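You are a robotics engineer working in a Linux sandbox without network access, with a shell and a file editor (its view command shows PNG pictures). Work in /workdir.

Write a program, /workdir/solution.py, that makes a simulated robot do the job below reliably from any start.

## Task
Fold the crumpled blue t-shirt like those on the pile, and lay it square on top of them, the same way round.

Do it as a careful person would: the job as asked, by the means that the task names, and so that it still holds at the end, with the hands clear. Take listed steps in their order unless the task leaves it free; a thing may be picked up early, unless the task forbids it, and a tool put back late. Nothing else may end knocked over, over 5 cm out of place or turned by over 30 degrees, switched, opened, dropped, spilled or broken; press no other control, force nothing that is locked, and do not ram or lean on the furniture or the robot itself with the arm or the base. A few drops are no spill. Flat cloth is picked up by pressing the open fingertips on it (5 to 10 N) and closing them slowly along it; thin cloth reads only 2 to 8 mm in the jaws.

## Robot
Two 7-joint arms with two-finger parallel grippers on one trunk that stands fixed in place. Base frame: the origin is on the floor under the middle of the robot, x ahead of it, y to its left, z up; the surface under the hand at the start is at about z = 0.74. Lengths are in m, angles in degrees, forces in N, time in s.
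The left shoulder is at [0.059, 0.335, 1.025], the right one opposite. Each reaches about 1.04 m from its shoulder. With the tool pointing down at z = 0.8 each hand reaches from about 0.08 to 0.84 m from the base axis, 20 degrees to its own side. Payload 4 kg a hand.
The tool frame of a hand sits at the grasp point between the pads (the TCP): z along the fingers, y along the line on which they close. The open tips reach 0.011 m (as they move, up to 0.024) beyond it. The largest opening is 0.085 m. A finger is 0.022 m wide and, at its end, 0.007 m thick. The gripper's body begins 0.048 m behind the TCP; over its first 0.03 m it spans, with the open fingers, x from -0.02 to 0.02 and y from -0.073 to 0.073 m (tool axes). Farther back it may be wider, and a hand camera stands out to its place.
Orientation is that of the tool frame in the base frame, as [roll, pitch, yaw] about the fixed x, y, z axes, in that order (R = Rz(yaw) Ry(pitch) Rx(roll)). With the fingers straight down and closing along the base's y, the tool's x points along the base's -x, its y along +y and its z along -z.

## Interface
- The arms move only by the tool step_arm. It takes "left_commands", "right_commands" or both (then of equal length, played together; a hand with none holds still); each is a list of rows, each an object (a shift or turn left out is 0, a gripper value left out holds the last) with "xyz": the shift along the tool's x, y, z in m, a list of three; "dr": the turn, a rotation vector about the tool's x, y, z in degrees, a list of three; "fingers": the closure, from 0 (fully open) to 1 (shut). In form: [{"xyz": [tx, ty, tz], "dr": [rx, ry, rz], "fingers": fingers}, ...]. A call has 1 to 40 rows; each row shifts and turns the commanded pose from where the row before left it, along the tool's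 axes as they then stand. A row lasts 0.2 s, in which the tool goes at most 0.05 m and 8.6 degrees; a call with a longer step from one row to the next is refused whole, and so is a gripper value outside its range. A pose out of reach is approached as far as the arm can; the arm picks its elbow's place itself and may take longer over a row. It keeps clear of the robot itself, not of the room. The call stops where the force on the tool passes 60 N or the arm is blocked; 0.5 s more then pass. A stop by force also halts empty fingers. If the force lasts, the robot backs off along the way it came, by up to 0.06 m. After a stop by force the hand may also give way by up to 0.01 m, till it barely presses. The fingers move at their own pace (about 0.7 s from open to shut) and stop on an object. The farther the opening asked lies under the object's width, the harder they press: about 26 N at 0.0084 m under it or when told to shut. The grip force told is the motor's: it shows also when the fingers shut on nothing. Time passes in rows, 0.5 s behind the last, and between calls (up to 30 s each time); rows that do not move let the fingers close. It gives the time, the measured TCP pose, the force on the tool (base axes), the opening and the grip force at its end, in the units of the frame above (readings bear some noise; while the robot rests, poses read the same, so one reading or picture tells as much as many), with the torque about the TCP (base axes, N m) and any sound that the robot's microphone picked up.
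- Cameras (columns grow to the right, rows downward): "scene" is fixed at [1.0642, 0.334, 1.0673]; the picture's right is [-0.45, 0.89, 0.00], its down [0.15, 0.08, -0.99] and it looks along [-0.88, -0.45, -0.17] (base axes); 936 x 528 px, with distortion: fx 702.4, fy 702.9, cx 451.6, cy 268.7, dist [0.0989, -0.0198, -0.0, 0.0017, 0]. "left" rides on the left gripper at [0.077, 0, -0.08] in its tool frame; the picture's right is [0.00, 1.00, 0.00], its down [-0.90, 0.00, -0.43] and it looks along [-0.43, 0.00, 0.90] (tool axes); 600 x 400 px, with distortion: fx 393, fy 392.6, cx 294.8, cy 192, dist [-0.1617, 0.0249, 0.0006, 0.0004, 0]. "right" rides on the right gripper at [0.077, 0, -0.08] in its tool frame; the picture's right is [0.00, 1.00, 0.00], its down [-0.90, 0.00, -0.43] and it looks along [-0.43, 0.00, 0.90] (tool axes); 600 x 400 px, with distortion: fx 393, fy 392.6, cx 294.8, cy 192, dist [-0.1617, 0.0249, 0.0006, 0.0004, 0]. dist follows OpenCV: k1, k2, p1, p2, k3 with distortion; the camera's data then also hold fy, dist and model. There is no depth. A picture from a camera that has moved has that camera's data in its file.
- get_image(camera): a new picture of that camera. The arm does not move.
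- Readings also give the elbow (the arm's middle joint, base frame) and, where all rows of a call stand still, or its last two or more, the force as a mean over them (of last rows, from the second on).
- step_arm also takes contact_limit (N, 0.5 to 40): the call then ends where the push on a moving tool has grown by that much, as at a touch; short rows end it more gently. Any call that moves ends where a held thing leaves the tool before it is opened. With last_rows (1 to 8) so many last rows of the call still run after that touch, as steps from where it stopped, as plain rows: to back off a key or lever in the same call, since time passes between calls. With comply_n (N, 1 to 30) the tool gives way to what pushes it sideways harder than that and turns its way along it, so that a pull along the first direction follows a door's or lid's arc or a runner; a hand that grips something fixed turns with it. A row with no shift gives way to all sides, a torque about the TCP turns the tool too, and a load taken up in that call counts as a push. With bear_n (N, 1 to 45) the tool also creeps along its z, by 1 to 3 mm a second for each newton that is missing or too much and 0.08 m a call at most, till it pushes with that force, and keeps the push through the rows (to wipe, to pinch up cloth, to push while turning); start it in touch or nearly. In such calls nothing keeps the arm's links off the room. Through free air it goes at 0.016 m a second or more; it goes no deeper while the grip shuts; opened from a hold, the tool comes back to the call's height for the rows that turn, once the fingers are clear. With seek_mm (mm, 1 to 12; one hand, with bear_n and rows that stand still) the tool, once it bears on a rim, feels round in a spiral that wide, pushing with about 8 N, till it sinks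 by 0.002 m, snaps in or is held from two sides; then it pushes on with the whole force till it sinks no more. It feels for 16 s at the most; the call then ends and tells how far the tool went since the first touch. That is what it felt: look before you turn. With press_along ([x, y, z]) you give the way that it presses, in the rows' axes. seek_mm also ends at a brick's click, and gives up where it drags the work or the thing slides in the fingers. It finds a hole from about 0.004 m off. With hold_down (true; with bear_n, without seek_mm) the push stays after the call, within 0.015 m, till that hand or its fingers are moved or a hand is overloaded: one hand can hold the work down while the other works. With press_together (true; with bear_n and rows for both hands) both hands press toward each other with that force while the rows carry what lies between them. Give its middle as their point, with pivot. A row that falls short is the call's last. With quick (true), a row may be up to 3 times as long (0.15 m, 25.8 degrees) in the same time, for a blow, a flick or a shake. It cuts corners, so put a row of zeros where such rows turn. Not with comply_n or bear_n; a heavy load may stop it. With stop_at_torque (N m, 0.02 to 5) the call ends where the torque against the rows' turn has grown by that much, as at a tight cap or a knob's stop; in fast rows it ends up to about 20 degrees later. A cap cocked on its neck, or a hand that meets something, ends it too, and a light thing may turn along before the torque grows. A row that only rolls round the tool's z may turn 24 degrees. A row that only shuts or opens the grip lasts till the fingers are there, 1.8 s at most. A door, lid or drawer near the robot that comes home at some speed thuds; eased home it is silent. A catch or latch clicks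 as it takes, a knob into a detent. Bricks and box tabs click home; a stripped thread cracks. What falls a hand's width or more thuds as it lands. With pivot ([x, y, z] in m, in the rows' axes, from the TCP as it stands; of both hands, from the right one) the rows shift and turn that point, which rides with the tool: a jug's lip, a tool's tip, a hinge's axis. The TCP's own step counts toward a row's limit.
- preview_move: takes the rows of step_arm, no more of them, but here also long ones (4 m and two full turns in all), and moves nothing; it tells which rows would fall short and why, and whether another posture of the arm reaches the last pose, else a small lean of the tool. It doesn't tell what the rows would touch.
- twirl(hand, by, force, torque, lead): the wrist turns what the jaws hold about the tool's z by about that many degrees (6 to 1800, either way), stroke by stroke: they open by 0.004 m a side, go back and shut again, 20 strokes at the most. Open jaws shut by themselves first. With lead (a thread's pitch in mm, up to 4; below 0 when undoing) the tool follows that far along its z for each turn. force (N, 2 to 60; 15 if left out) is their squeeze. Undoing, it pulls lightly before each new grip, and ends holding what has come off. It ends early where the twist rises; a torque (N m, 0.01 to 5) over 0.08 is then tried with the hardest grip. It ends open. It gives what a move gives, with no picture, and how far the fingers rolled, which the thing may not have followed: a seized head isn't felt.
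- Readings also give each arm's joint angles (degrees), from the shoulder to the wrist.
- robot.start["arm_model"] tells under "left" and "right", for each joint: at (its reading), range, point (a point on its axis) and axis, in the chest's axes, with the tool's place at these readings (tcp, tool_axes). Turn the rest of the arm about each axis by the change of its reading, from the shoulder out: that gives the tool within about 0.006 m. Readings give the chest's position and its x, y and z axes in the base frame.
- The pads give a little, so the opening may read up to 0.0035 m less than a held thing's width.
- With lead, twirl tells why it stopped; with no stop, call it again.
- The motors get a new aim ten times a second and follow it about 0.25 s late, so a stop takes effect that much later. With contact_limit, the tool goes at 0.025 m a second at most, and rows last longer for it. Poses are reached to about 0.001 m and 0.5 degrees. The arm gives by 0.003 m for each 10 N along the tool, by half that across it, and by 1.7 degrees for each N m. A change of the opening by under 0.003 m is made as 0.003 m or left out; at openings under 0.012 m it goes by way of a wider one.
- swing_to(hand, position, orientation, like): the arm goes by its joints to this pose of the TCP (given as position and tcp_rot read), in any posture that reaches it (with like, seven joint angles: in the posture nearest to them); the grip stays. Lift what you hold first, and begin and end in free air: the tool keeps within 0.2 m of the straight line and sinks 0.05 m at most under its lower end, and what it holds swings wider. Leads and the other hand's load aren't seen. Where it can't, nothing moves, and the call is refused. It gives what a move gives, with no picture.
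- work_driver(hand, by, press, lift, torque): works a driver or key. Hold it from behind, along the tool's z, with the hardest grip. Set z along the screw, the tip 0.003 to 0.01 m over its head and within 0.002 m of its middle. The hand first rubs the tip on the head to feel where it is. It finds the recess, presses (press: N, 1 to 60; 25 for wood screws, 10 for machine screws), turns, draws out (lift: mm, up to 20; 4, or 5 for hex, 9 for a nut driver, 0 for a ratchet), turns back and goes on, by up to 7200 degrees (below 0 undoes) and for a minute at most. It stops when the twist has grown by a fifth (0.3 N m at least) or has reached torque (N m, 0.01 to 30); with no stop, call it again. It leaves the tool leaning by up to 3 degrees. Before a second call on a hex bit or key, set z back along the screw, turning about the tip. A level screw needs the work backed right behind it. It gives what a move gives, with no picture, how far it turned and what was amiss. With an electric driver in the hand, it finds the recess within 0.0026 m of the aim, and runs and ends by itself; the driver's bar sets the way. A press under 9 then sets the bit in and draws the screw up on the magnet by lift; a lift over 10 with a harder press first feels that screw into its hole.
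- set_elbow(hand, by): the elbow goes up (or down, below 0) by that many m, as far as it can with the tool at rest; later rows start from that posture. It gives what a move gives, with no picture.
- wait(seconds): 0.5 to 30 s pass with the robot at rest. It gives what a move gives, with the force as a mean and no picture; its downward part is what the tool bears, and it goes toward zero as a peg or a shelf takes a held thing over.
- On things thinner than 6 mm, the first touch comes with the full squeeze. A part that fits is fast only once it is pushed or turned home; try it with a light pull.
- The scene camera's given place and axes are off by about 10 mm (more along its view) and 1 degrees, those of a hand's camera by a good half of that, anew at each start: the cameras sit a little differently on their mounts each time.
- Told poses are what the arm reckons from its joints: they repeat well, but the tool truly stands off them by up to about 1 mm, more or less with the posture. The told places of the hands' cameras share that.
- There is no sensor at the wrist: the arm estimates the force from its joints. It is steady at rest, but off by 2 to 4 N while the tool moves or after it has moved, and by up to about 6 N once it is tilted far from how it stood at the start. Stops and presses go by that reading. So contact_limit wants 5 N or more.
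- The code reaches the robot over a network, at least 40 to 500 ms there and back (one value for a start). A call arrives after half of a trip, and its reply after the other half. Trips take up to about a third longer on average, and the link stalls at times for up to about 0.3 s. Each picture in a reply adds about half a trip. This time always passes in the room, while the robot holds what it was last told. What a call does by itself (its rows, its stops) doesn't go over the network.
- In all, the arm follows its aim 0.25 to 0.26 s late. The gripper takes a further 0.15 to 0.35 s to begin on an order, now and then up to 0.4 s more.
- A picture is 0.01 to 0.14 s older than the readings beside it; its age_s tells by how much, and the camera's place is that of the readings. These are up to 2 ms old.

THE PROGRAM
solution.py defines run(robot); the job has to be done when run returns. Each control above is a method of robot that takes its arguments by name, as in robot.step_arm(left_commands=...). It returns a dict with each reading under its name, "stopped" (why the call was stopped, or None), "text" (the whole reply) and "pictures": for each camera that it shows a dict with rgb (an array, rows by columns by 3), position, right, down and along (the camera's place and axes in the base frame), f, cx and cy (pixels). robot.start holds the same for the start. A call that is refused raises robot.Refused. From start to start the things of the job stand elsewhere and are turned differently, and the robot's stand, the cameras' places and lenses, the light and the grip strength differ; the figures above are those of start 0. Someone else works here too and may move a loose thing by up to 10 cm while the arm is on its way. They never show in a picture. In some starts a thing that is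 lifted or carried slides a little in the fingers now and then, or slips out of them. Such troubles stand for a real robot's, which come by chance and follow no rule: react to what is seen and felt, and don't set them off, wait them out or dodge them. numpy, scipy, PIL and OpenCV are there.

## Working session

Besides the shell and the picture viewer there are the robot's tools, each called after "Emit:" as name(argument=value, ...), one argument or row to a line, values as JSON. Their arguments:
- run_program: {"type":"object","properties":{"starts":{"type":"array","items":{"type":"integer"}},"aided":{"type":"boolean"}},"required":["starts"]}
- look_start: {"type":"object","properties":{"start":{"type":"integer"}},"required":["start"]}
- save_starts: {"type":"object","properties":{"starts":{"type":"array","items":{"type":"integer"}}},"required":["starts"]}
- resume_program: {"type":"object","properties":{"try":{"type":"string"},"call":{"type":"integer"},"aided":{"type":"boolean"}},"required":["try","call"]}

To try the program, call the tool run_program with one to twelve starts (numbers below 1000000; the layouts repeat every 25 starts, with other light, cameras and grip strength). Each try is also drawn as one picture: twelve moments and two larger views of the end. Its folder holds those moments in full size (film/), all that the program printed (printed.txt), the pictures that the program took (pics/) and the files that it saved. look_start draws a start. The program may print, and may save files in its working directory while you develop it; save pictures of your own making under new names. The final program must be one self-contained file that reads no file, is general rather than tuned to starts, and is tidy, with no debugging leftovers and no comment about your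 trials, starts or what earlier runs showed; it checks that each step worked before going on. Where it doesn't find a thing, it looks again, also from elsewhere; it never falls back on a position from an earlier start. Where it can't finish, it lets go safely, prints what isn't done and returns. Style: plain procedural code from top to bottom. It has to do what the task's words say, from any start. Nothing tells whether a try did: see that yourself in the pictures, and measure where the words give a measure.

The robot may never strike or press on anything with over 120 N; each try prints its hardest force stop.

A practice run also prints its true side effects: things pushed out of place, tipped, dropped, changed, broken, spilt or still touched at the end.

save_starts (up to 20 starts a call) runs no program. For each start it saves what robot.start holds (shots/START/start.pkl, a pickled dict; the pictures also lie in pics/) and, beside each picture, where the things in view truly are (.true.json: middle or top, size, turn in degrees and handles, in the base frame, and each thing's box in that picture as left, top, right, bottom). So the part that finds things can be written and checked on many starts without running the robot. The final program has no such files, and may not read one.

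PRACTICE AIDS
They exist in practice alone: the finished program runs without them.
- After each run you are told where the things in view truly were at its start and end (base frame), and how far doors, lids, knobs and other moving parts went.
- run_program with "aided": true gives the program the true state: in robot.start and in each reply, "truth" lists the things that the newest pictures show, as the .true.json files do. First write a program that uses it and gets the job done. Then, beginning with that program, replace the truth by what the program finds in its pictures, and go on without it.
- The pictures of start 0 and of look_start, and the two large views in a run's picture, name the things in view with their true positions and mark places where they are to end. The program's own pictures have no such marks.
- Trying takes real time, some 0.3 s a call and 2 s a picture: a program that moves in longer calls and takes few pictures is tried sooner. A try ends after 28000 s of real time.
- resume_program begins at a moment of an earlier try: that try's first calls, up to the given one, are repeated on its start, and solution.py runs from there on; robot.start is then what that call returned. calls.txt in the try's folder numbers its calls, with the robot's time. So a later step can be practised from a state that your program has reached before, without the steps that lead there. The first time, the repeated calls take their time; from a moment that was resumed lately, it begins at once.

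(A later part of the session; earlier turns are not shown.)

```bash
cd /workdir; sed -n 330,640p dev/main.py
```

```text
    points = GRID[text] - GRID[text].mean(0)
    normal = np.linalg.eigh(points.T @ points)[1][:, 0]
    return np.r_[middle, bearing(normal * np.sign(normal @ (middle - GRID[text].mean(0))))]


def side_edge(points, frame, hand, along):
    """How far an outline reaches to a hand's side of the frame at `along`."""
    t, s = measure(frame, points)
    return np.max(SIDE[hand] * s[np.abs(t - along) < 0.008], initial=0.0)


def widths(points, frame, stations):
    return np.array([sum(side_edge(points, frame, hand, along) for hand in HANDS) for along in stations])


def ends(points, frame, across):
    """Where an outline begins and ends along the frame at `across`."""
    t, s = measure(frame, points)
    t = t[np.abs(s - across) < 0.008]
    return (t.min(), t.max()) if len(t) else (0.0, 0.0)


def centred(points, frame, stations):
    """The frame, set midway between the sides that an outline has at these stations."""
    middles = [(side_edge(points, frame, "left", t) - side_edge(points, frame, "right", t)) / 2 for t in stations]
    slope, offset = np.polyfit(stations, middles, 1)
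    return np.r_[place(frame, 0, offset), frame[2] + np.degrees(np.arctan(slope))]


# The cameras' mounts, from the grain of the table as seen from several places

def grain(picture):
    image, seen, _ = rectified(picture, TABLE)
    bare = morph(seen & (blueness(image) < -0.12), cv2.MORPH_ERODE, 27).astype(np.float32)
    light = np.log(image.sum(2) + 20) * bare
    fine, coarse = [cv2.GaussianBlur(light, (0, 0), size) / (cv2.GaussianBlur(bare, (0, 0), size) + 1e-6) for size in (1.5, 5)]
    return np.clip(fine - coarse, -0.02, 0.02) * bare, bare


def grain_matches(first, second, half=24, search=22):
    """Pairs of places at which two maps show the same patch of grain."""
    shared = cv2.blur(first[1] * second[1], (2 * half, 2 * half))
    wide, found = half + search, []
    for r in range(wide, GRID.shape[0] - wide, half):
        for c in range(wide, GRID.shape[1] - wide, half):
            if shared[r, c] > 0.7:
                score = cv2.matchTemplate(second[0][r - wide:r + wide + 1, c - wide:c + wide + 1],
                                          first[0][r - half:r + half + 1, c - half:c + half + 1], cv2.TM_CCOEFF_NORMED)
                peak = np.maximum(score - 0.9 * score.max(), 0)
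                if score.max() > 0.35 and ndimage.label(peak)[1] == 1:
                    found.append([GRID[r, c], GRID[r, c] - CELL * (np.array(ndimage.center_of_mass(peak)) - search)])
    return np.reshape(found, (-1, 2, 2))


def calibrate(pictures):
    mounts.update({hand: np.zeros(6) for hand in HANDS})
    grains = [grain(picture) for picture in pictures]
    pairs = [(i, j, grain_matches(grains[i], grains[j])) for i in range(len(pictures)) for j in range(i)]
    usual = np.tile([0.006] * 3 + [0.004] * 3, 2)

    def truly(picture, places, errors):
        true = remounted(picture, errors.reshape(2, 6)[HANDS.index(picture["hand"])])
        rays = np.column_stack([places, np.full(len(places), TABLE)]) - picture["position"]
        rays = rays @ camera_axes(picture) @ camera_axes(true).T
        return true["position"][:2] + rays[:, :2] * (TABLE - true["position"][2]) / rays[:, 2:]

    def misfit(errors):
        gaps = [truly(pictures[i], found[:, 0], errors) - truly(pictures[j], found[:, 1], errors) for i, j, found in pairs]
        return np.r_[errors / usual / 2, np.concatenate(gaps).ravel() / 0.003]

    errors = np.zeros(12)
    for loss in ("soft_l1", "cauchy"):
        errors = least_squares(misfit, errors, loss=loss, x_scale=usual).x
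    mounts.update(zip(HANDS, errors.reshape(2, 6)))


# Finding the table, the pile and the shirt

def lookout(hand, x, y, tilt):
    """A high stance with this tilt over (x, y), or as near to it as the hand easily gets."""
    y = SIDE[hand] * max(SIDE[hand] * y, -0.1)
    out = distance([x - HAND * np.sin(np.radians(tilt)), y], SHOULDER[hand])
    z = SHOULDER[hand][2] - HAND * np.cos(np.radians(tilt)) + np.sqrt(max(0.7 ** 2 - out ** 2, 0))
    return [x, y, np.clip(z, 1.18, 1.34), 0, tilt]


def lane_lookout(hand, lane):
    return lookout(hand, lane[0] + 0.22, place(lane, 0.25, 0)[1] + SIDE[hand] * 0.15, 34)


def overview(robot, left, right):
    """Pictures from both hands' cameras at these stances."""
    travel(robot, {hand: [stance(hand) + UP * max(0.95 - stance(hand)[2], 0), goal]
                   for hand, goal in zip(HANDS, (left, right))}, closure=0.0)
    if any(wound_up(hand) for hand in HANDS):
        face_forward(robot)
        travel(robot, {"left": [left], "right": [right]}, closure=0.0)
    return [take_picture(robot, hand) for hand in HANDS]


def pile_outline(picture, top):
    """The pile as a picture from right above shows it, or None."""
    image, seen, _ = rectified(picture, top)
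    cloth = cloth_mask(image)
    solid = morph(cloth, cv2.MORPH_OPEN, 31)
    stations = np.linspace(-0.12, 0.12, 9)
    for _ in range(3):
        blob = cloth & morph(largest(solid), cv2.MORPH_DILATE, 17)
        mark = find_print(image, blob)
        if mark is not None and seen[morph(blob, cv2.MORPH_DILATE, 7)].all():
            points = outline(blob)
            frame = centred(points, centred(points, mark, stations), stations)
            along = measure(frame, points)[0]
            frame[:2] = place(frame, (along.min() + along.max()) / 2, 0)
            length, width = np.ptp(along), np.median(widths(points, frame, stations))
            if abs(blob.sum() * CELL ** 2 / (length * width) - 0.96) < 0.07:
                return {"frame": frame, "length": length, "width": width, "top": top, "logo": measure(frame, mark)}
        solid &= ~blob
    return None


def look_at_pile(robot, spot):
    return overview(robot, lookout("left", spot[0] - 0.03, spot[1] + 0.3, 28), lookout("right", spot[0] - 0.03, spot[1], 26))


def refind_pile(robot, pile):
    """Measures the pile's place anew, from above where it was last or else from around there; tells if it was seen."""
    for shift in ((0, 0), (0.07, -0.07), (-0.07, 0.07), (0.07, 0.07), (-0.07, -0.07)):
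        found = pile_outline(look_at_pile(robot, pile["frame"][:2] + shift)[1], pile["top"] + 0.02 * pile["covered"])
        if found and abs(found["length"] - pile["length"]) + abs(found["width"] - pile["width"]) < 0.08:
            pile["frame"] = found["frame"]
            return True
    return False


def logo_height(pictures, near):
    """The height at which the cameras' lines of sight to the logo meet, or None."""
    rows, sums = [], []
    for picture in pictures:
        image = rectified(picture, TABLE)[0]
        mark = find_print(image, cloth_mask(image) & (distance(GRID, near) < 0.2))
        if mark is not None:
            eye = remounted(picture, mounts[picture["hand"]])["position"]
            slope = (eye[:2] - mark[:2]) / (eye[2] - TABLE)
            rows.append(np.column_stack([np.eye(2), -slope]))
            sums.append(mark[:2])
    if len(rows) < 2 or np.linalg.norm(np.ptp([row[:, 2] for row in rows], axis=0)) < 0.15:
        return None
    return TABLE + np.linalg.lstsq(np.vstack(rows), np.concatenate(sums), rcond=None)[0][2]


def table_edges(pictures, pile):
    """The front and back of the table, and how far it is free to the right and left behind the pile."""
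    image = plan_view(pictures, TABLE)
    blue = blueness(image)
    top = largest(morph((blue < np.median(blue[blue < -0.12]) / 2) | cloth_mask(image), cv2.MORPH_OPEN, 5))
    x, y = GRID[:, 0, 0], GRID[0, :, 1]
    rows = top[:, np.abs(y - pile["frame"][1] - 0.3) < 0.4].mean(1) > 0.5
    front, back = x[rows].min(), x[rows].max()
    blocked = top[(x > pile["frame"][0] + pile["length"] / 2) & (x < back - 0.05)].mean(0) < 0.8
    return {"front": front, "back": back, "right": y[blocked & (y < pile["frame"][1])].max(initial=y.min()),
            "left": y[blocked & (y > pile["frame"][1])].min(initial=y.max())}


def survey(robot):
    """Finds the pile and the table's edges, and calibrates the hands' cameras on the way."""
    pictures = [dict(robot.start["pictures"][hand], hand=hand) for hand in HANDS]
    middle = (stance("left")[1] + stance("right")[1]) / 2
    face_forward(robot)
    for x, y in ((0.5, middle), (0.55, middle - 0.3), (0.55, middle + 0.3), (0.45, 0.0)):
        pictures += overview(robot, lookout("left", x, max(y + 0.2, 0.1), 33), lookout("right", x, min(y - 0.15, 0.0), 33))
        image = plan_view(pictures[-2:], TABLE + 0.05)
        mark = find_print(image, cloth_mask(image))
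        if mark is None:
            continue
        pictures += look_at_pile(robot, mark[:2] + [0.07, 0.12]) + look_at_pile(robot, mark[:2])
        calibrate(pictures)
        top = logo_height(pictures[2:], mark[:2])
        pile = top and pile_outline(pictures[-1], top)
        if pile:
            return table_edges(pictures[2:], pile), pile
    raise Setback("the pile is not to be seen")


def shirt_view(pictures, table, pile, z=TABLE + 0.005):
    """The loose shirt in a map of the table: its mask, outline, middle and print, and whether any of the logo shows."""
    image = plan_view(pictures, z)
    mask = cloth_mask(image) & (beyond(pile, GRID) > 0.015)
    for picture in pictures:
        eye = picture["position"]
        mask &= beyond(pile, eye[:2] + (GRID - eye[:2]) * (eye[2] - pile["top"]) / (eye[2] - z)) > 0.015
    mask = largest(mask & (GRID[..., 0] > table["front"] - 0.06) & (GRID[..., 0] < table["back"] + 0.03))
    if mask.sum() * CELL ** 2 < 0.004:
        return None
    return {"mask": mask, "outline": outline(mask), "middle": GRID[mask].mean(0), "print": find_print(image, mask),
            "logo": find_logo(image, mask).sum() * CELL ** 2 > 0.0001}


def look_at_shirt(robot, table, pile, lane, z=TABLE + 0.005):
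    for shift in (0.0, 0.3, -0.3, -0.6):
        view = shirt_view(overview(robot, *[lane_lookout(hand, lane + [0, shift, 0]) for hand in HANDS]), table, pile, z)
        if view:
            return view
    raise Setback("the shirt is not to be seen")


def inside(view, point, depth=0.02):
    """The place `depth` inside the cloth from a point of its outline."""
    middle = GRID[view["mask"] & (distance(GRID, point) < 0.05)].mean(0)
    return point + depth * (middle - point) / max(distance(middle, point), 1e-6)


def hindrance(hand, points, table):
    """How far points lie out of a hand's reach, off the table or in the corner taken by other things (0: at hand)."""
    depth = points[..., 0] - table["front"]
    barred = np.maximum(np.minimum(points[..., 1] - table["left"] + 0.08, depth - 0.3), 0.015 - depth)
    return np.maximum(distance(points, SHOULDER[hand]) - FAR_REACH, 0) + 3 * np.maximum(barred, 0)


def tip_near(view, hand, guess, table):
    """The point of the outline that is at hand and sticks out farthest, near the guess if there is one."""
    hindered = hindrance(hand, view["outline"], table)
    points = view["outline"][hindered < hindered.min() + 0.01]
    if guess is not None:
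        points = points[distance(points, guess) < distance(points, guess).min() + 0.06]
    return points[np.argmax(distance(points, view["middle"]))]


def hem_corners(points):
    return {hand: points[np.argmax(points @ [1, SIDE[hand]])] for hand in HANDS}


def hem_frame(points):
    """The shirt's frame if its hem lies open on the far side, else None."""
    left, right = hem_corners(points).values()
    if abs(distance(left, right) - 2 * HALF_WIDTH) > 0.085:
        return None
    depths = np.linspace(-0.07, -0.25, 7)
    frame = centred(points, np.r_[(left + right) / 2, bearing(left - right) - 90], depths)
    hem = np.array([ends(points, frame, across)[1] for across in np.linspace(-0.17, 0.17, 7)])
    if np.abs(widths(points, frame, depths) - 2 * HALF_WIDTH).max() > 0.055 or np.abs(hem).max() > 0.045:
        return None
    frame[:2] = place(frame, np.median(hem) - LENGTH, 0)
    return centred(points, frame, np.linspace(0.34, LENGTH - 0.07, 8))


def find_collar(points):
    """The shirt's frame if its collar and shoulders show in the outline, else None."""
    edge, best, found = cKDTree(points), 0.014, None
    for steps in range(52, 90, 3):
        others = np.roll(points, steps, axis=0)
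        frames = np.vstack([(points + others).T / 2, bearing((points - others).T) + 90])
        misfit = np.max([edge.query(place(frames, along, side * across))[0] / (1 + along / 0.06)
                         for along, across in COLLAR_LINE + SHOULDER_LINE for side in (1, -1)], axis=0)
        if misfit.min() < best:
            best, found = misfit.min(), frames[:, misfit.argmin()]
    return found


def unflatness(points, frame, table):
    """By how much the outline differs at worst from that of a flat shirt, apart from its corners."""
    errors = []
    for hand in HANDS:
        errors += [side_edge(points, frame, hand, t) - HALF_WIDTH for t in np.linspace(0.34, LENGTH - 0.1, 6)]
        errors.append(min(side_edge(points, frame, hand, 0.15) - HALF_WIDTH - 0.02, 0))
        errors.append(ends(points, frame, SIDE[hand] * 0.16)[1] - LENGTH)
        errors += [ends(points, frame, SIDE[hand] * across)[0] - along for along, across in SHOULDER_LINE]
        overhang = max(table["front"] - place(frame, 0, SIDE[hand] * 0.075)[0], 0)
        errors.append(max(ends(points, frame, SIDE[hand] * 0.075)[0] - overhang, 0))
    return np.abs(errors).max()


# Making room

def lane_cost(lane, table, pile):
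    """How awkward it is to spread the shirt with its collar at this frame, in metres of shortfall."""
    corners = {hand: place(lane, LENGTH, SIDE[hand] * HALF_WIDTH) for hand in HANDS}
    right_side = np.vstack([place(lane, SLEEVE_TIP[0], -SLEEVE_TIP[1]), place(lane, np.linspace(0.3, LENGTH, 9), -HALF_WIDTH)])
    cost = 3 * max(0.03 - beyond(pile, right_side).min(), 0) + 3 * max(corners["left"][1] + 0.09 - table["left"], 0)
    cost += 0.6 * max(table["front"] - lane[0], 0) + (lane[2] / 90) ** 2
    for hand in HANDS:
        far = distance(place(lane, LENGTH - 0.025, SIDE[hand] * np.array([0.1, 0.21])), SHOULDER[hand]).max()
        cost += 0.2 * max(far - 0.88, 0) + max(far - FAR_REACH, 0) + 3 * max(corners[hand][0] + 0.02 - table["back"], 0)
        cost += 3 * within_reach(hand, [*place(lane, 0, SIDE[hand] * 0.22), TABLE + LENGTH - 0.02])[1]
    return cost


def choose_lane(table, pile):
    """The frame in which to spread the shirt, to the left of the pile, and its cost."""
    lanes = [np.array([table["front"] + x, pile["frame"][1] + y, angle]) for angle in (0, -4, -8, -12, -16)
             for x in np.arange(-0.03, 0.081, 0.01) for y in np.arange(0.54, 0.76, 0.03)]
    costs = [lane_cost(lane, table, pile) for lane in lanes]
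    return lanes[np.argmin(costs)], min(costs)


def shift_for_lane(table, pile):
    """How far to push the pile to the right (below 0) if that gives the arms a much better lane, else 0."""
    x, y, angle = pile["frame"]
    aside = max(y - 0.25, table["right"] + pile["width"] / 2 + 0.02)
    gain = choose_lane(table, pile)[1] - choose_lane(table, dict(pile, frame=[x, aside, angle]))[1]
    return aside - y if gain > 0.025 else 0.0


def shift_for_reach(pile):
    """How far to push the pile to the left for the left hand to reach over it."""
    x, y = place(pile["frame"], pile["length"] / 2 + 0.02, 0.105) - SHOULDER["left"][:2]
    return -y - np.sqrt(0.95 ** 2 - x ** 2) if np.hypot(x, y) > 0.98 else 0.0


def pushing(hand, spot, way):
    """A stance with both open fingertips low over the table, leaning the `way` (along y) as far as the arm allows."""
```

```bash
cd /workdir; sed -n 640,902p dev/main.py; cat dev/wrap2.py
```

```text
    """A stance with both open fingertips low over the table, leaning the `way` (along y) as far as the arm allows."""
    for tilt_x, lean in ((0, 20), (0, 14), (0, 7), (0, 0), (3, 0), (6, 0)):
        z = TABLE - 0.008 + 0.046 * np.sin(np.radians(tilt_x)) + 0.011 * np.sin(np.radians(lean))
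        goal = np.r_[spot, z, -90 * way, tilt_x, way * lean]
        if np.allclose(within_reach(hand, goal)[0], goal):
            break
    return goal


def slide_pile(robot, pile, shift):
    """Pushes the pile by its lowest shirt till it stands `shift` to the left of where it was found."""
    for _ in range(4):
        push = shift - pile["shift"]
        if abs(push) < 0.012:
            return
        refind_pile(robot, pile)
        x, y = pile["frame"][:2]
        way = np.sign(push)
        edge = y - way * pile["width"] / 2
        hand = "left" if edge + push / 2 > 0 else "right"
        stops = [pushing(hand, [x, edge + along], way) for along in [-0.045 * way, *np.linspace(0, push, 4), push - 0.04 * way]]
        aside = SIDE[hand] * min(SIDE[hand] * (edge + push / 2) - 0.65, -0.3)
        travel(robot, {hand: [stops[0] + 0.15 * UP], OTHER[hand]: [lookout(OTHER[hand], 0.5, aside, 30)]}, closure=0.0)
        travel(robot, {hand: stops + [stops[-1] + 0.15 * UP]}, [0.03] + [0.015] * 5 + [0.04])
        pile.update(frame=pile["frame"] + [0, push, 0], shift=shift)
        refind_pile(robot, pile)
        pile["shift"] += pile["frame"][1] - y - push
    raise Setback("the pile does not slide")


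# Spreading the shirt

def lay_out(robot, frame, hang, run_up, span):
    """Lifts what both hands hold over the frame's origin, draws it taut and lays it down while moving `run_up` along."""
    gap = hand_gap() - 0.01
    ways = abreast(frame, gap, [(0, TABLE + hang + 0.03)])
    for hand in HANDS:
        ways[hand] = [stance(hand) + 0.15 * UP, np.r_[(stance(hand)[:2] + ways[hand][0][:2]) / 2, TABLE + hang - 0.07], ways[hand][0]]
    carry(robot, ways)
    if span > gap + 0.005:
        travel(robot, abreast(frame, span, [(0, TABLE + hang + 0.03)]), contact_limit=6)
    way = np.sign(run_up)
    carry(robot, abreast(frame, hand_gap() - 0.02, [(way * 0.06, TABLE + hang - 0.05), (run_up / 2, TABLE + 0.48 * hang - 0.02),
                                                    (run_up - way * 0.05, TABLE + 0.05), (run_up, TABLE + 0.018)]), 0.04)
    corner = stance("right")[:2]
    release(robot, HANDS)
    return corner


def lay_by_tips(robot, table, pile, lane):
    y = max(min(lane[1], table["left"] - HALF_WIDTH - 0.11), pile["frame"][1] + 0.56)
    return lay_out(robot, [table["front"] + 0.58, y, 0], 0.52, -0.52, 0.76)


def take_two_tips(robot, view, tip, table, pile, lane):
    """Lifts a tip with the left hand, drags the shirt out and takes the tip that trails behind with the right."""
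    x, y = table["front"] + 0.2, lane[1]
    travel(robot, {"right": [[0.42, min(y - 0.55, tip[1] - 0.4, -0.335), 1.1]]})
    pinch(robot, {"left": (inside(view, tip), -20)}, view["middle"], 0.4)
    carry(robot, {"left": [stance("left") + 0.25 * UP, [x, y - 0.19, 1.52, -40], [x, y - 0.15, 1.49, -40], [x, y + 0.29, 1.13, -20, 20]]})
    travel(robot, {"right": [[x + 0.05, y - 0.22, 1.18, 0, 30]]}, closure=0.0)
    view = shirt_view([take_picture(robot, "right")], table, pile)
    if view is None:
        raise Setback("the end of the shirt is not to be seen")
    points = view["outline"]
    tip = points[np.argmax(distance(points, [x, y + 0.6]))]
    pinch(robot, {"right": (inside(view, tip), 10)}, np.array([x, y + 0.29]), 0.4)


def take_sleeves(robot, view, collar, guess, table, pile, lane):
    """Takes the sleeves so that the shirt will lie on its face or, where the collar is not known, any two tips."""
    if collar is not None:
        face = -1 if view["logo"] else 1
        tips = {hand: tip_near(view, hand, place(collar, SLEEVE_TIP[0], face * SIDE[hand] * SLEEVE_TIP[1]), table) for hand in HANDS}
        if tips["left"][1] - tips["right"][1] > 0.35:
            return pinch(robot, {hand: (inside(view, tips[hand]), 0) for hand in HANDS}, view["middle"], 0.4)
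        guess = tips["left"]
    take_two_tips(robot, view, tip_near(view, "left", guess, table), table, pile, lane)


def spread_shirt(robot, table, pile, lane):
    """Works the shirt until it lies flat on its face in the lane, collar toward the robot; gives its view and frame."""
    guess, by_hem, tolerance = None, False, 0.018
    for _ in range(10):
        view = look_at_shirt(robot, table, pile, lane)
        frame, corners = hem_frame(view["outline"]), hem_corners(view["outline"])
        on_its_face = frame is not None and view["print"] is None
        if on_its_face and distance(frame, lane) < 0.1 and unflatness(view["outline"], frame, table) < tolerance:
            return view, frame
        if on_its_face and not by_hem and all(hindrance(hand, corners[hand], table) < 0.05 for hand in HANDS):
            pinch(robot, {hand: (inside(view, corners[hand], 0.03), 0) for hand in HANDS}, view["middle"])
            lay_out(robot, lane, LENGTH - 0.045, LENGTH - 0.02, 2 * HALF_WIDTH)
            by_hem, tolerance = True, tolerance + 0.004
        else:
            take_sleeves(robot, view, lane if by_hem else find_collar(view["outline"]), guess, table, pile, lane)
            guess, by_hem = lay_by_tips(robot, table, pile, lane), False
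    raise Setback("the shirt does not lie flat")


# Folding

def fold_sleeve(robot, hand, view, frame, pile):
    """Folds a sleeve in, watching the fold with the other hand's camera to bring it to the pile's width."""
    half = pile["width"] / 2
    reach = side_edge(view["outline"], frame, hand, 0.15) - 0.02
    pinch(robot, {hand: (place(frame, 0.15, SIDE[hand] * reach), frame[2])}, view["middle"])
    carry_over(robot, {hand: place(frame, 0.15, SIDE[hand] * (2 * half - reach + 0.045))}, 0.02)
    inward = np.r_[place(frame, 0, -SIDE[hand]) - frame[:2], 0, 0, 0, 0]
    cloth = GRID[cloth_mask(rectified(take_picture(robot, OTHER[hand]), TABLE + 0.008)[0]) & (beyond(pile, GRID) > 0.05)]
    edge = np.median([side_edge(cloth, frame, hand, along) for along in np.linspace(0.2, 0.28, 5)])
    carry(robot, {hand: [stance(hand) + inward * np.clip(2 * (edge - half), 0, 0.08)]}, 0.02)
    release(robot, [hand])
    travel(robot, {hand: [[*place(frame, 0.2, SIDE[hand] * 0.2), 1.0], lane_lookout(hand, frame)]}, closure=0.0)


def fold_hem_corner(robot, hand, view, frame):
    """Folds a corner of the hem in, farther than the sleeve, so that the flap stays shut when the shirt hangs."""
    t, s = measure(frame, view["outline"])
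    corner = view["outline"][np.argmax(SIDE[hand] * s + 0.4 * t)]
    pinch(robot, {hand: (inside(view, corner, 0.03), 0)}, view["middle"])
    carry_over(robot, {hand: place(frame, LENGTH - 0.02, SIDE[hand] * 0.055)}, 0.012)
    release(robot, [hand], (place(frame, 0, -SIDE[hand]) - frame[:2]) * 0.04)
    travel(robot, {hand: [[*place(frame, 0.4, SIDE[hand] * 0.32), 0.95]]}, closure=0.5)


def fold_sides(robot, view, frame, table, pile, lane):
    """Folds both sides in, so that a strip as wide as the pile is left; gives its view."""
    for hand in HANDS:
        fold_sleeve(robot, hand, view, frame, pile)
    view = look_at_shirt(robot, table, pile, lane)
    for hand in HANDS:
        fold_hem_corner(robot, hand, view, frame)
    view = look_at_shirt(robot, table, pile, lane)
    excess = widths(view["outline"], frame, np.linspace(0.09, LENGTH - 0.035, 9)) - pile["width"]
    if excess[:5].min() < -0.045 or excess.max() > 0.035:
        raise Setback("the sides did not fold straight")
    return view


def fold_in_half(robot, view, frame, pile):
    """Brings the hem up toward the shoulders, so that the shirt is as long as the pile."""
    points = view["outline"]
    hem = np.median([ends(points, frame, across)[1] for across in (-0.08, 0, 0.08)]) - 0.025
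    edges = {hand: SIDE[hand] * (side_edge(points, frame, hand, hem - 0.02) - 0.02) for hand in HANDS}
    pinch(robot, {hand: (place(frame, hem, edges[hand]), 0) for hand in HANDS}, view["middle"])
    along = 2 * pile["length"] - hem + 0.095
    carry_over(robot, {hand: place(frame, along, edges[hand] - SIDE[hand] * 0.004) for hand in HANDS}, 0.025)
    release(robot, HANDS)


def find_fold(points, frame, pile):
    """The frame in the middle of the folded shirt's far edge, and the shirt's width there."""
    length = np.median([ends(points, frame, across)[1] for across in np.linspace(-0.09, 0.09, 7)])
    if abs(length - pile["length"]) > 0.035:
        raise Setback("the shirt did not fold to the pile's length")
    near_fold = length - np.array([0.03, 0.05, 0.07])
    frame = centred(points, frame, np.r_[0.07, 0.1, 0.13, near_fold])
    return np.r_[place(frame, length, 0), frame[2]], np.median(widths(points, frame, near_fold))


# Stacking

def lay_on_pile(robot, fold, width, pile):
    """Lifts the shirt by its fold and drapes it face up on the pile, collar first."""
    across = width / 2 - 0.035
    pinch(robot, {hand: (place(fold, -0.02, SIDE[hand] * across), fold[2] + SIDE[hand] * 90) for hand in HANDS},
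          place(fold, -0.2, 0), 0.2, 12)
    gap, far, top = hand_gap(), pile["length"] / 2, pile["top"]
    carry(robot, abreast(fold, gap, [(-0.05, TABLE + 0.1), (-0.28, TABLE + 0.33), (-0.28, top + 0.41)], 90), 0.04)
    frame = np.r_[place(pile["frame"], 0, 0.004), pile["frame"][2]]
    carry(robot, abreast(frame, gap, [(far + 0.015, top + 0.41)], 90), 0.03)
    pile["covered"] = True
    carry(robot, abreast(frame, gap, [(far + 0.015, top + 0.35), (far - 0.05, top + 0.3), (0, top + 0.185),
                                      (0.053 - far, top + 0.055), (0.023 - far, top + 0.025)], 90), 0.025)
    release(robot, HANDS)


def check_on_pile(robot, pile):
    """Looks whether the shirt lies face up and square on the pile, with nothing sticking out at its sides."""
    image = rectified(look_at_pile(robot, pile["frame"][:2])[1], pile["top"] + 0.025)[0]
    mask = largest(cloth_mask(image) & (beyond(pile, GRID) < 0.2))
    mark = find_print(image, mask)
    if mark is None or abs(mark[2] - pile["frame"][2]) > 8:
        raise Setback("the shirt does not lie the same way round as the pile")
    points = outline(mask)
    shift = np.subtract(measure(pile["frame"], mark), pile["logo"]) - [0.015, 0]
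    if beyond(pile, points).max() > 0.025 or np.abs(shift).max() > 0.027:
        raise Setback("the shirt does not lie square on the pile")
    for hand in HANDS:
        edge = np.array([side_edge(points, pile["frame"], hand, along) for along in np.linspace(-0.16, 0.12, 15)])
        if np.max(edge - np.linspace(edge[0], edge[-1], 15)) > 0.016:
            raise Setback("a flap sticks out of the folded shirt")


def take_off(robot, pile, lane):
    """Lifts the shirt off the pile by a shoulder, or by whatever part is there, and sets it down in the lane."""
    pile["covered"] = False
    x, y = place(lane, 0.25, 0)
    travel(robot, {"left": [lookout("left", 0.45, y + 0.6, 30)]})
    for along, across in ((0.11, 0.1), (0.0, -0.08), (-0.13, 0.08)):
        try:
            pinch(robot, {"right": (place(pile["frame"], along, across), 0)}, pile["frame"][:2], height=pile["top"] + 0.015)
        except Setback:
            continue
        carry(robot, {"right": [stance("right") + 0.2 * UP, [*pile["frame"][:2], 1.48], [x, y, 1.42], [x, y + 0.1, TABLE + 0.12]]})
        return release(robot, ["right"])


def let_go(robot, lane):
    """Sets down over the lane whatever the hands still hold, opens them and brings them clear."""
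    holding = [hand for hand in HANDS if holds(hand)]
    try:
        if holding and max(stance(hand)[2] for hand in holding) > TABLE + 0.12:
            shift = np.r_[place(lane, 0.3, 0) - np.mean([stance(hand)[:2] for hand in holding], axis=0), 0, 0, 0, 0]
            goals = {hand: stance(hand) + shift + UP * max(1.0 - stance(hand)[2], 0) for hand in HANDS}
            travel(robot, {hand: [goal, np.r_[goal[:2], TABLE + 0.06, goal[3]] if hand in holding else goal]
                           for hand, goal in goals.items()})
    except Setback:
        pass
    for hand in HANDS:
        release(robot, [hand], rise=np.clip(0.95 - stance(hand)[2], 0, 0.14))
    face_forward(robot)


def fold_and_stack(robot, table, pile, lane):
    view, frame = spread_shirt(robot, table, pile, lane)
    view = fold_sides(robot, view, frame, table, pile, lane)
    fold_in_half(robot, view, frame, pile)
    slide_pile(robot, pile, pile["shift"] + shift_for_reach(pile))
    refind_pile(robot, pile)
    fold, width = find_fold(look_at_shirt(robot, table, pile, lane, TABLE + 0.015)["outline"], frame, pile)
    lay_on_pile(robot, fold, width, pile)
    check_on_pile(robot, pile)


def run(robot):
    readings.update(robot.start)
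    try:
        table, pile = survey(robot)
    except Setback as setback:
        print(f"The shirt is not folded: {setback}.")
        return
    pile.update(shift=0.0, covered=False)
    aside = shift_for_lane(table, pile)
    lane = choose_lane(table, dict(pile, frame=pile["frame"] + [0, aside, 0]))[0]
    trouble = "no time was left"
    while trouble and readings["t"] < PATIENCE:
        try:
            if pile["covered"]:
                take_off(robot, pile, lane)
            slide_pile(robot, pile, aside)
            fold_and_stack(robot, table, pile, lane)
            trouble = None
        except Setback as setback:
            trouble = str(setback)
            print(f"Setback: {trouble}.")
            let_go(robot, lane)
    try:
        slide_pile(robot, pile, 0.0)
    except Setback as setback:
        let_go(robot, lane)
        print(f"The pile may not be back in its place: {setback}.")
    print(f"The job is not done: {trouble}." if trouble else "The shirt lies folded on the pile.")


# ---- dev wrapper ----
import sys as _sys, os as _os, time as _time, traceback as _tb, pickle as _pk
_D = {"n": 0, "truth": []}
def _start():
    return int(_os.getcwd().split("start")[-1].split("_")[0])
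def _fmt(x):
    if isinstance(x, dict):
        return "{" + ", ".join("%s: %s" % (k, _fmt(v)) for k, v in x.items() if k not in ("mask", "outline")) + "}"
    if isinstance(x, np.ndarray):
        return str(np.round(x, 3).tolist())
    if isinstance(x, (tuple, list)):
        return "(" + ", ".join(_fmt(v) for v in x) + ")"
    if isinstance(x, (float, np.floating)):
        return "%.3f" % x
    return str(x)
class _Proxy:
    def __init__(s, robot):
        s.r = robot; s.start = robot.start; s.Refused = robot.Refused
    def __getattr__(s, name):
        f = getattr(s.r, name)
        def g(**kw):
            t0 = _time.time(); s0 = readings.get("t", 0)
            try:
                r = f(**kw)
            except s.Refused as e:
                print("   REFUSED", name, e); raise
            _D["n"] += 1
            if name == "get_image":
                for t in r.get("truth", []):
                    if t["name"] == "works t-shirt": _D["shirt"] = t
                _D["truth"] = r.get("truth", [])
                return r
            hands = [h for h in HANDS if h + "_commands" in kw or kw.get("hand") == h]
            txt = [l[:150] for l in r["text"].split("\n") if l and not l.startswith(("t:", "left_", "right_", "chest", "left joints", "right joints"))]
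            print("   #%d %s t=%.1f dt=%.1f real=%.0f" % (_D["n"], name[:5], r["t"], r["t"] - s0, _time.time() - t0), " ".join("%s p%s%s F%s w%.4f q%s" % (h[0], np.round(_st(r, h)[:3], 3).tolist(), np.round(_st(r, h)[3:]).astype(int).tolist(), [int(a) for a in r[h + "_force"]], r[h + "_gripper_width"], [int(a) for a in r[h + "_joint angles"]]) for h in hands), txt or "")
            fr = _sys._getframe(1); names = []
            while fr: names.append(fr.f_code.co_name); fr = fr.f_back
            return r
        return g
def _st(r, h):
    old = dict(readings); readings.update(r); x = stance(h); readings.clear(); readings.update(old); return x
_w0 = widths
def widths(points, frame, stations):
    if _sys._getframe(1).f_code.co_name in ("fold_sides", "find_fold"):
        st = stations if len(stations) > 3 else np.r_[0.07, 0.13, 0.2, 0.27, stations[0]]
        print("  edges", _fmt(np.array([[side_edge(points, frame, h, t) for t in st] for h in HANDS])), "len", _fmt(np.array([ends(points, frame, a)[1] for a in (-0.09, 0, 0.09)])))
    return _w0(points, frame, stations)
def _trace(name, enter):
    f = globals()[name]
    def g(*a, **k):
        if enter: print(">", name, "t=%.0f" % readings.get("t", 0), "call", _D["n"], *[_fmt(x) for x in a[1:] if isinstance(x, (str, float)) or name == "pinch"])
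        r = f(*a, **k)
        if r is not None or not enter: print("<", name, _fmt(r))
        return r
    globals()[name] = g
for _n in "survey slide_pile take_two_tips lay_out fold_sleeve fold_hem_corner fold_in_half lay_on_pile let_go pinch take_off check_on_pile".split():
    if _n in globals(): _trace(_n, True)
for _n in "pile_outline logo_height hem_frame find_collar unflatness find_fold refind_pile shift_for_lane shift_for_reach choose_lane".split():
    if _n in globals(): _trace(_n, False)
def _save(image, tag):
    cv2.imwrite("o_%03d_%s.png" % (_D["n"], tag), np.clip(image[:, :, ::-1], 0, 255).astype(np.uint8))
def _caller():
    f = _sys._getframe(2)
    while f.f_code.co_name in ("g", "look_at_shirt", "shirt_view", "_sv", "_pv", "_rect"): f = f.f_back
    return f.f_code.co_name
_fp0 = find_print
def find_print(image, mask):
    r = _fp0(image, mask)
    if _sys._getframe(1).f_code.co_name == "check_on_pile" and r is not None:
        pile = _sys._getframe(1).f_locals["pile"]; P = outline(mask)
        print("  verdict logo", _fmt(np.subtract(measure(pile["frame"], r), pile["logo"])), "turn %.1f" % (r[2] - pile["frame"][2]), "beyond %.3f" % beyond(pile, P).max(),
              *[_fmt(np.array([side_edge(P, pile["frame"], h, a) for a in np.linspace(-0.16, 0.12, 8)])) for h in HANDS])
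    return r
_pv0, _rect0 = plan_view, rectified
def _pv(pictures, z):
    im = _pv0(pictures, z); _save(im, _caller())
    t = _D.get("shirt", {})
    print("  view", _D["n"], _caller(), t.get("own_corners"), t.get("neck"), t.get("lies_open"), t.get("top_z"))
    return im
def _rect(picture, z):
    r = _rect0(picture, z)
    c = _sys._getframe(1).f_code.co_name
    if c in ("check_on_pile", "fold_sleeve", "pile_outline"):
        _save(r[0], c)
        if c in ("check_on_pile", "pile_outline"):
            print("  truth", [(t["name"][:6], t["centre"], t.get("yaw"), t.get("size"), t.get("corners"), t.get("top_z"), t.get("neck")) for t in _D["truth"] if "shirt" in t["name"]])
    return r
plan_view, rectified = _pv, _rect
_run = run
def run(robot):
    out = _sys.stdout
    _sys.stdout = open("log.txt", "w", buffering=1)
    try:
        _variant(_start())
        print("tune", TUNE if "TUNE" in globals() else None)
        _run(_Proxy(robot))
        print("mounts", _fmt({h: m * 1000 for h, m in mounts.items()}))
    except Exception as e:
        _tb.print_exc(file=_sys.stdout)
        out.write("EXC %r\n" % (e,))
    _sys.stdout = out
```

```bash
cd /workdir; cat dev/story.py | head -40; python3 dev/story.py 026 | cut -c1-260; ls runs/026_start1007 | head -50
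```

```text
import sys,re,glob
for d in sorted(glob.glob('runs/%s_*'%sys.argv[1])):
    if len(sys.argv)>2 and d.split('start')[1] not in sys.argv[2:]: continue
    out=[]
    for l in open(d+'/log.txt'):
        if l.startswith('> take_two_tips'): out.append('T')
        elif l.startswith('> lay_out'): out.append('hem' if ' 0.640 ' in l else 'lay')
        elif l.startswith('  view') and 'spread_shirt' in l: out.append('[%s:%s]'%(l.split()[1],l.split()[-2][1:]))
        elif l.startswith('< unflatness'): out.append('u'+l.split()[-1][2:])
        elif l.startswith('< find_collar ['): out.append('C')
        elif l.startswith('> fold_in_half'): out.append('HALF')
        elif l.startswith('> fold_sleeve') and 'left' in l: out.append('SIDES')
        elif l.startswith('> lay_on_pile'): out.append('PILE('+l.split()[2]+')')
        elif l.startswith('> take_off'): out.append('OFF')
        elif l.startswith('< refind_pile False'): out.append('nopile')
        elif l.startswith(('Setback','The ','Traceback')): out.append('\n    !'+l.strip()[:110]+'\n   ')
        elif l.startswith('  verdict'): out.append('\n    '+l.strip())
    print(d.split('start')[1],' '.join(out))
1000 [14:one] T lay [29:one] hem 
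    !Setback: the cloth slipped out of the fingers.
    [41:one] T lay [56:one] C lay [65:one] hem [74:one] u014 SIDES HALF PILE(t=384) 
    verdict logo [0.039, -0.015] turn -4.8 beyond 0.020 [0.147, 0.144, 0.147, 0.147, 0.146, 0.147, 0.145, 0.14] [0.135, 0.14, 0.149, 0.152, 0.152, 0.149, 0.15, 0.146] 
    !The shirt lies folded on the pile.
   
1003 [17:one] T lay [32:one] hem [41:one] u015 SIDES HALF PILE(t=260) 
    verdict logo [0.017, -0.005] turn -0.9 beyond 0.015 [0.142, 0.14, 0.139, 0.14, 0.139, 0.141, 0.138, 0.139] [0.134, 0.135, 0.135, 0.138, 0.143, 0.148, 0.146, 0.147] 
    !The shirt lies folded on the pile.
   
1005 [14:one] T lay [29:one] hem [38:one] u014 SIDES HALF PILE(t=269) 
    verdict logo [0.019, -0.001] turn -1.6 beyond 0.016 [0.146, 0.147, 0.142, 0.137, 0.137, 0.136, 0.135, 0.136] [0.138, 0.129, 0.134, 0.141, 0.145, 0.146, 0.147, 0.144] 
    !The shirt lies folded on the pile.
   
1006 [17:one] T lay [32:one] hem [41:one] u009 SIDES HALF PILE(t=224) 
    verdict logo [0.011, 0.001] turn 2.7 beyond 0.014 [0.138, 0.138, 0.143, 0.145, 0.148, 0.152, 0.149, 0.149] [0.134, 0.134, 0.139, 0.143, 0.146, 0.146, 0.135, 0.135] 
    !The shirt lies folded on the pile.
   
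1007 [14:one] T lay [29:one] hem [38:one] u010 SIDES HALF PILE(t=266) 
    verdict logo [0.019, -0.01] turn -2.4 beyond 0.023 [0.136, 0.133, 0.135, 0.138, 0.142, 0.139, 0.135, 0.136] [0.137, 0.148, 0.154, 0.155, 0.156, 0.16, 0.149, 0.147] 
    !The shirt lies folded on the pile.
   
1011 [14:one] T lay [29:one] hem [38:one] u016 SIDES HALF PILE(t=228) 
    verdict logo [0.01, 0.002] turn 1.5 beyond 0.015 [0.143, 0.137, 0.138, 0.137, 0.135, 0.134, 0.135, 0.137] [0.133, 0.132, 0.134, 0.143, 0.15, 0.15, 0.135, 0.135] 
    !Setback: a flap sticks out of the folded shirt.
    OFF [102:one] C lay [111:one] C T lay [126:one] T lay [144:one] C T lay [159:one] C lay [168:one] hem [177:one] u011 SIDES HALF PILE(t=674) 
    verdict logo [0.021, 0.012] turn 2.4 beyond 0.013 [0.145, 0.138, 0.14, 0.141, 0.145, 0.146, 0.145, 0.139] [0.129, 0.13, 0.131, 0.133, 0.136, 0.14, 0.141, 0.137] 
    !The shirt lies folded on the pile.
   
1015 [14:one] T lay [29:one] C lay [38:one] hem [47:one] u010 SIDES HALF PILE(t=317) 
    verdict logo [0.024, -0.005] turn -2.7 beyond 0.034 [0.164, 0.164, 0.163, 0.165, 0.168, 0.169, 0.171, 0.171] [0.163, 0.166, 0.165, 0.166, 0.169, 0.171, 0.17, 0.172] 
    !Setback: the shirt does not lie square on the pile.
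    OFF [156:one] C T lay [171:one] T lay [189:one] T lay [204:one] C T lay [219:one] hem [228:one] T lay [246:one] C lay [255:one] u256 hem [264:one] u016 SIDES HALF nopile nopile PILE(t=985) 
    verdict logo [0.029, 0.011] turn 0.5 beyond 0.192 [0.123, 0.126, 0.13, 0.156, 0.138, 0.123, 0.118, 0.11] [0.291, 0.299, 0.306, 0.316, 0.322, 0.33, 0.31, 0.197] 
    !Setback: the shirt does not lie square on the pile.
    nopile nopile 
    !The job is not done: the shirt does not lie square on the pile.
   
1016 [22:one] T lay [37:one] C lay [46:one] hem [55:one] u010 SIDES HALF PILE(t=283) 
    verdict logo [0.013, 0.001] turn -5.2 beyond 0.018 [0.149, 0.143, 0.143, 0.142, 0.142, 0.144, 0.139, 0.137] [0.145, 0.139, 0.142, 0.148, 0.152, 0.157, 0.157, 0.155] 
    !The shirt lies folded on the pile.
   
1017 [17:one] T lay [32:one] hem [41:one] u011 SIDES HALF PILE(t=231) 
    verdict logo [0.015, -0.02] turn -4.6 beyond 0.018 [0.143, 0.141, 0.14, 0.145, 0.147, 0.142, 0.134, 0.135] [0.141, 0.142, 0.144, 0.145, 0.149, 0.15, 0.152, 0.151] 
    !The shirt lies folded on the pile.
   
1019 [14:one] T lay [29:one] hem [38:one] u008 SIDES HALF PILE(t=258) 
    verdict logo [0.011, -0.008] turn -2.1 beyond 0.019 [0.143, 0.144, 0.145, 0.143, 0.144, 0.146, 0.144, 0.137] [0.136, 0.133, 0.138, 0.145, 0.152, 0.157, 0.152, 0.151] 
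    !The shirt lies folded on the pile.
   
1022 [17:one] T lay [32:one] hem [41:one] u007 SIDES HALF PILE(t=239) 
    verdict logo [0.027, -0.003] turn 0.7 beyond 0.014 [0.14, 0.141, 0.145, 0.15, 0.15, 0.147, 0.139, 0.136] [0.134, 0.137, 0.139, 0.142, 0.146, 0.149, 0.151, 0.15] 
    !The shirt lies folded on the pile.
   
1023 [17:one] T lay [32:one] hem [41:one] u011 SIDES HALF PILE(t=235) 
    verdict logo [0.017, -0.013] turn -3.2 beyond 0.022 [0.128, 0.13, 0.131, 0.132, 0.134, 0.133, 0.134, 0.136] [0.134, 0.134, 0.135, 0.138, 0.141, 0.143, 0.144, 0.149] 
    !The shirt lies folded on the pile.
   
calls.txt
film
film.png
log.txt
o_005_survey.png
o_011_pile_outline.png
o_011_table_edges.png
o_014_spread_shirt.png
o_020_take_two_tips.png
o_029_spread_shirt.png
o_038_spread_shirt.png
o_042_fold_sleeve.png
o_049_fold_sleeve.png
o_055_fold_sides.png
o_068_fold_sides.png
o_078_pile_outline.png
o_083_pile_outline.png
o_086_pile_outline.png
o_089_fold_and_stack.png
o_098_check_on_pile.png
o_101_pile_outline.png
o_106_pile_outline.png
pics
printed.txt
solution.py
```

View /workdir/runs/026_start1007/film.png

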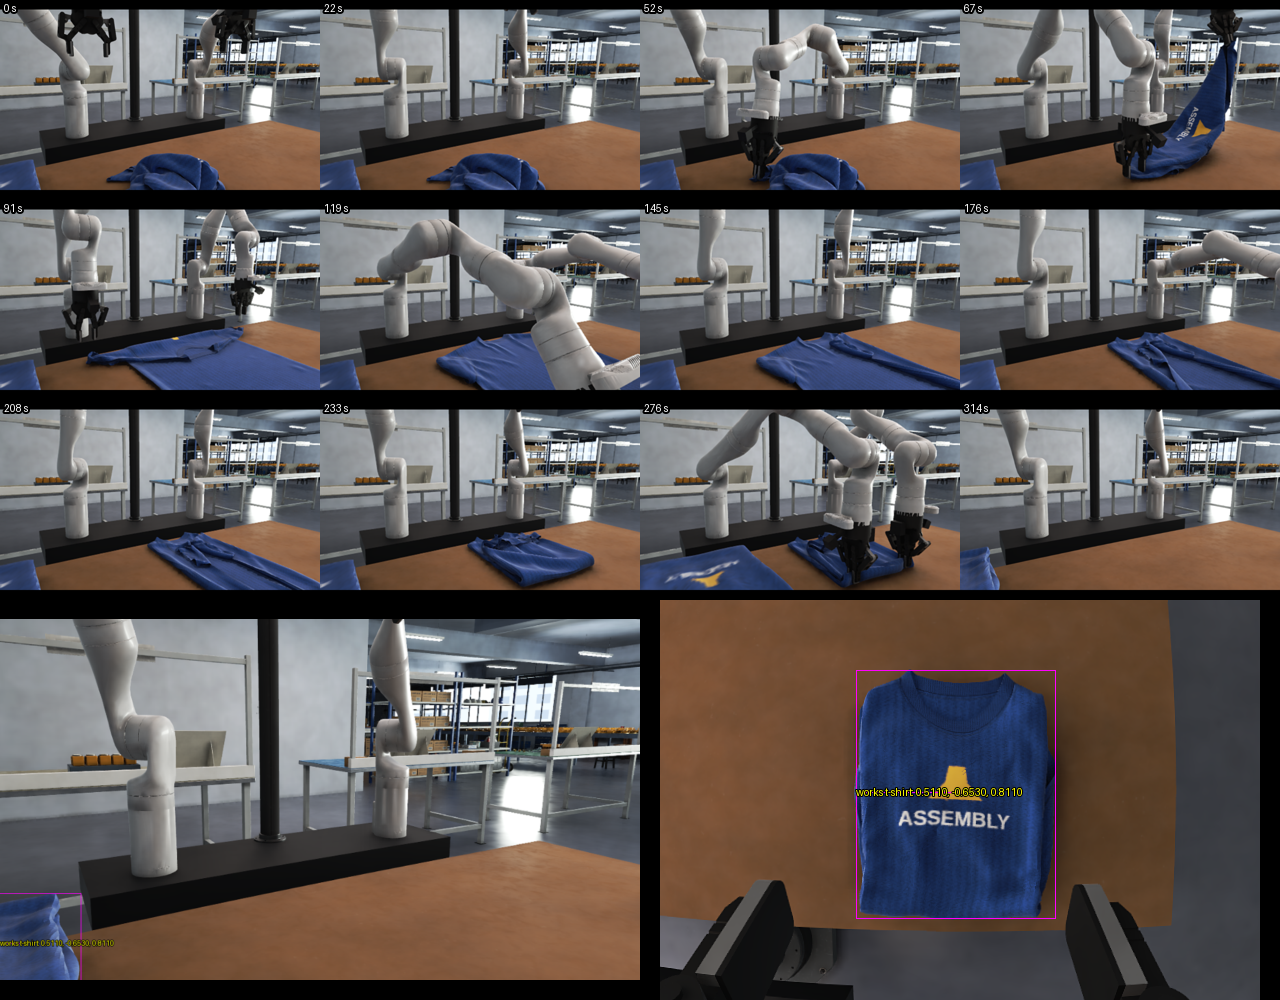

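```bash
cd /workdir; cat dev/stages.py; cat dev/final.py; python3 dev/stages.py 026 1007 1016 1019 1011; grep -v '^   #' runs/026_start1007/log.txt | sed -n '/fold_sleeve/,$p' | cut -c1-250 | head -50
```

```text
import cv2, glob, numpy as np, sys, re
run=sys.argv[1]; rows=[]
def crop(f, c, w=0.62, h=0.82, sc=0.82):
    im=cv2.copyMakeBorder(cv2.imread(f),400,400,400,400,cv2.BORDER_CONSTANT)
    M=cv2.getRotationMatrix2D(((1.25-c[1])/.002+400,(1.2-c[0])/.002+400),-c[2],sc)
    M[:,2]+=np.array([w/.002*sc/2,h/.002*sc/2])-np.array([(1.25-c[1])/.002+400,(1.2-c[0])/.002+400])
    im=np.clip(cv2.warpAffine(im,M,(int(w/.002*sc),int(h/.002*sc)),flags=cv2.INTER_CUBIC)*1.35,0,255).astype(np.uint8)
    cv2.putText(im,f.split('start')[1][:20],(3,13),0,0.42,(255,255,255),1); return im
for s in sys.argv[2:]:
    d=f'runs/{run}_start{s}'; log=open(d+'/log.txt').read()
    head=log[:log.index('> fold_sleeve')]
    fr=eval(re.findall(r'< hem_frame (\[.*\])',head)[-1]); n=int(re.findall(r'view (\d+) spread',head)[-1])
    a=np.radians(fr[2]); c=[fr[0]+0.345*np.cos(a),fr[1]+0.345*np.sin(a),fr[2]]
    fs=[f'{d}/o_{n:03d}_spread_shirt.png']+sorted(glob.glob(d+'/o_*fold_sides.png'))[1:2]+sorted(glob.glob(d+'/o_*fold_and_stack.png'))[:1]
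    ims=[crop(f,c,w) for f,w in zip(fs,(0.66,0.36,0.36))]
    while len(ims)<3: ims.append(np.zeros((ims[0].shape[0],int(0.36/.002*.82),3),np.uint8))
    rows.append(np.hstack(ims))
while len(rows)%3: rows.append(np.zeros_like(rows[0]))
cv2.imwrite('dev/m.png',np.vstack([np.hstack(rows[i:i+3]) for i in range(0,len(rows),3)]))
import sys,glob,re,cv2,numpy as np
sys.path.insert(0,'dev'); import main as M
ims=[]
for run in sys.argv[1:]:
  for d in sorted(glob.glob('runs/%s*'%run)):
    L=open(d+'/log.txt').read().split('\n'); fr=None; n=0
    fs=sorted(glob.glob(d+'/o_*check_on_pile.png')); k=0
    for i,l in enumerate(L):
        m=re.search(r'frame: (\[.*?\]), length',l)
        if m: fr=eval(m[1])
        if l.startswith('  verdict') and k<len(fs):
            im=cv2.imread(fs[k]); k+=1
            r,c=int((1.2-fr[0])/.002),int((1.25-fr[1])/.002)
            im=cv2.copyMakeBorder(im,300,300,300,300,cv2.BORDER_CONSTANT)[r+300-125:r+300+115,c+300-105:c+300+105]
            im=np.clip(cv2.resize(im,None,fx=1.6,fy=1.6,interpolation=cv2.INTER_CUBIC)*1.35,0,255).astype(np.uint8)
            P=M.place([0,0,fr[2]],np.array([1,1,-1,-1])*0.186,np.array([1,-1,-1,1])*0.143)
            cv2.polylines(im,[np.int32(np.c_[105-P[:,1]/.002,125-P[:,0]/.002]*1.6)],True,(0,255,0),1)
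            cv2.putText(im,d.split('/')[1].replace('start','')+' '+' '.join(l.split()[2:4])+' b'+l.split()[7],(3,13),0,0.45,(255,255,255),1); ims.append(im)
cols=6
while len(ims)%cols: ims.append(np.zeros_like(ims[0]))
cv2.imwrite('dev/m.png',np.vstack([np.hstack(ims[i:i+cols]) for i in range(0,len(ims),cols)]))
> fold_sleeve t=126 call 38 left
> pinch t=126 call 38 {left: ([0.454, 0.258], -0.220)} [0.653, -0.007]
> fold_sleeve t=145 call 45 right
> pinch t=145 call 45 {right: ([0.452, -0.268], -0.220)} [0.653, -0.007]
  view 55 fold_sides None None None None
> fold_hem_corner t=167 call 55 left
> pinch t=167 call 55 {left: ([0.941, 0.167], 0)} [0.68, -0.014]
> fold_hem_corner t=185 call 60 right
> pinch t=185 call 60 {right: ([0.935, -0.22], 0)} [0.68, -0.014]
  view 68 fold_sides None None None None
  edges [[0.137, 0.137, 0.137, 0.139, 0.142, 0.144, 0.146, 0.142, 0.141], [0.134, 0.135, 0.137, 0.137, 0.136, 0.134, 0.132, 0.124, 0.115]] len [0.691, 0.685, 0.691]
> fold_in_half t=208 call 68
> pinch t=208 call 68 {left: ([0.969, 0.112], 0), right: ([0.968, -0.106], 0)} [0.653, -0.003]
< shift_for_reach 0.196
> slide_pile t=229 call 72 0.196
  truth []
< pile_outline {frame: [0.537, -0.64, 1.131], length: 0.356, width: 0.274, top: 0.792, logo: (-0.007, 0.000)}
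< refind_pile True
  truth []
< pile_outline {frame: [0.535, -0.444, 2.115], length: 0.355, width: 0.276, top: 0.792, logo: (-0.007, 0.000)}
< refind_pile True
  truth []
< pile_outline {frame: [0.534, -0.444, 2.109], length: 0.355, width: 0.274, top: 0.792, logo: (-0.006, -0.000)}
< refind_pile True
  view 89 fold_and_stack None None None None
  edges [[0.134, 0.14, 0.141, 0.141, 0.14], [0.136, 0.136, 0.137, 0.141, 0.14]] len [0.354, 0.359, 0.356]
< find_fold ([0.662, -0.006, -0.47], 0.280)
> lay_on_pile t=266 call 89 0.280
> pinch t=266 call 89 {left: ([0.643, 0.099], 89.530), right: ([0.641, -0.111], -90.470)} [0.462, -0.004] 0.200 12
> check_on_pile t=292 call 95
  truth []
  verdict logo [0.019, -0.01] turn -2.4 beyond 0.023 [0.136, 0.133, 0.135, 0.138, 0.142, 0.139, 0.135, 0.136] [0.137, 0.148, 0.154, 0.155, 0.156, 0.16, 0.149, 0.147]
> slide_pile t=297 call 98 0.000
  truth []
< pile_outline {frame: [0.535, -0.453, 2.881], length: 0.381, width: 0.293, top: 0.812, logo: (0.012, -0.001)}
< refind_pile True
  truth []
< pile_outline {frame: [0.536, -0.657, 1.459], length: 0.379, width: 0.292, top: 0.812, logo: (0.012, -0.002)}
< refind_pile True
The shirt lies folded on the pile.
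mounts {left: [-6.675, 2.08, 1.546, 0.733, 0.82, 2.965], right: [-3.769, 0.17, -9.798, 8.688, -6.409, 1.345]}
```

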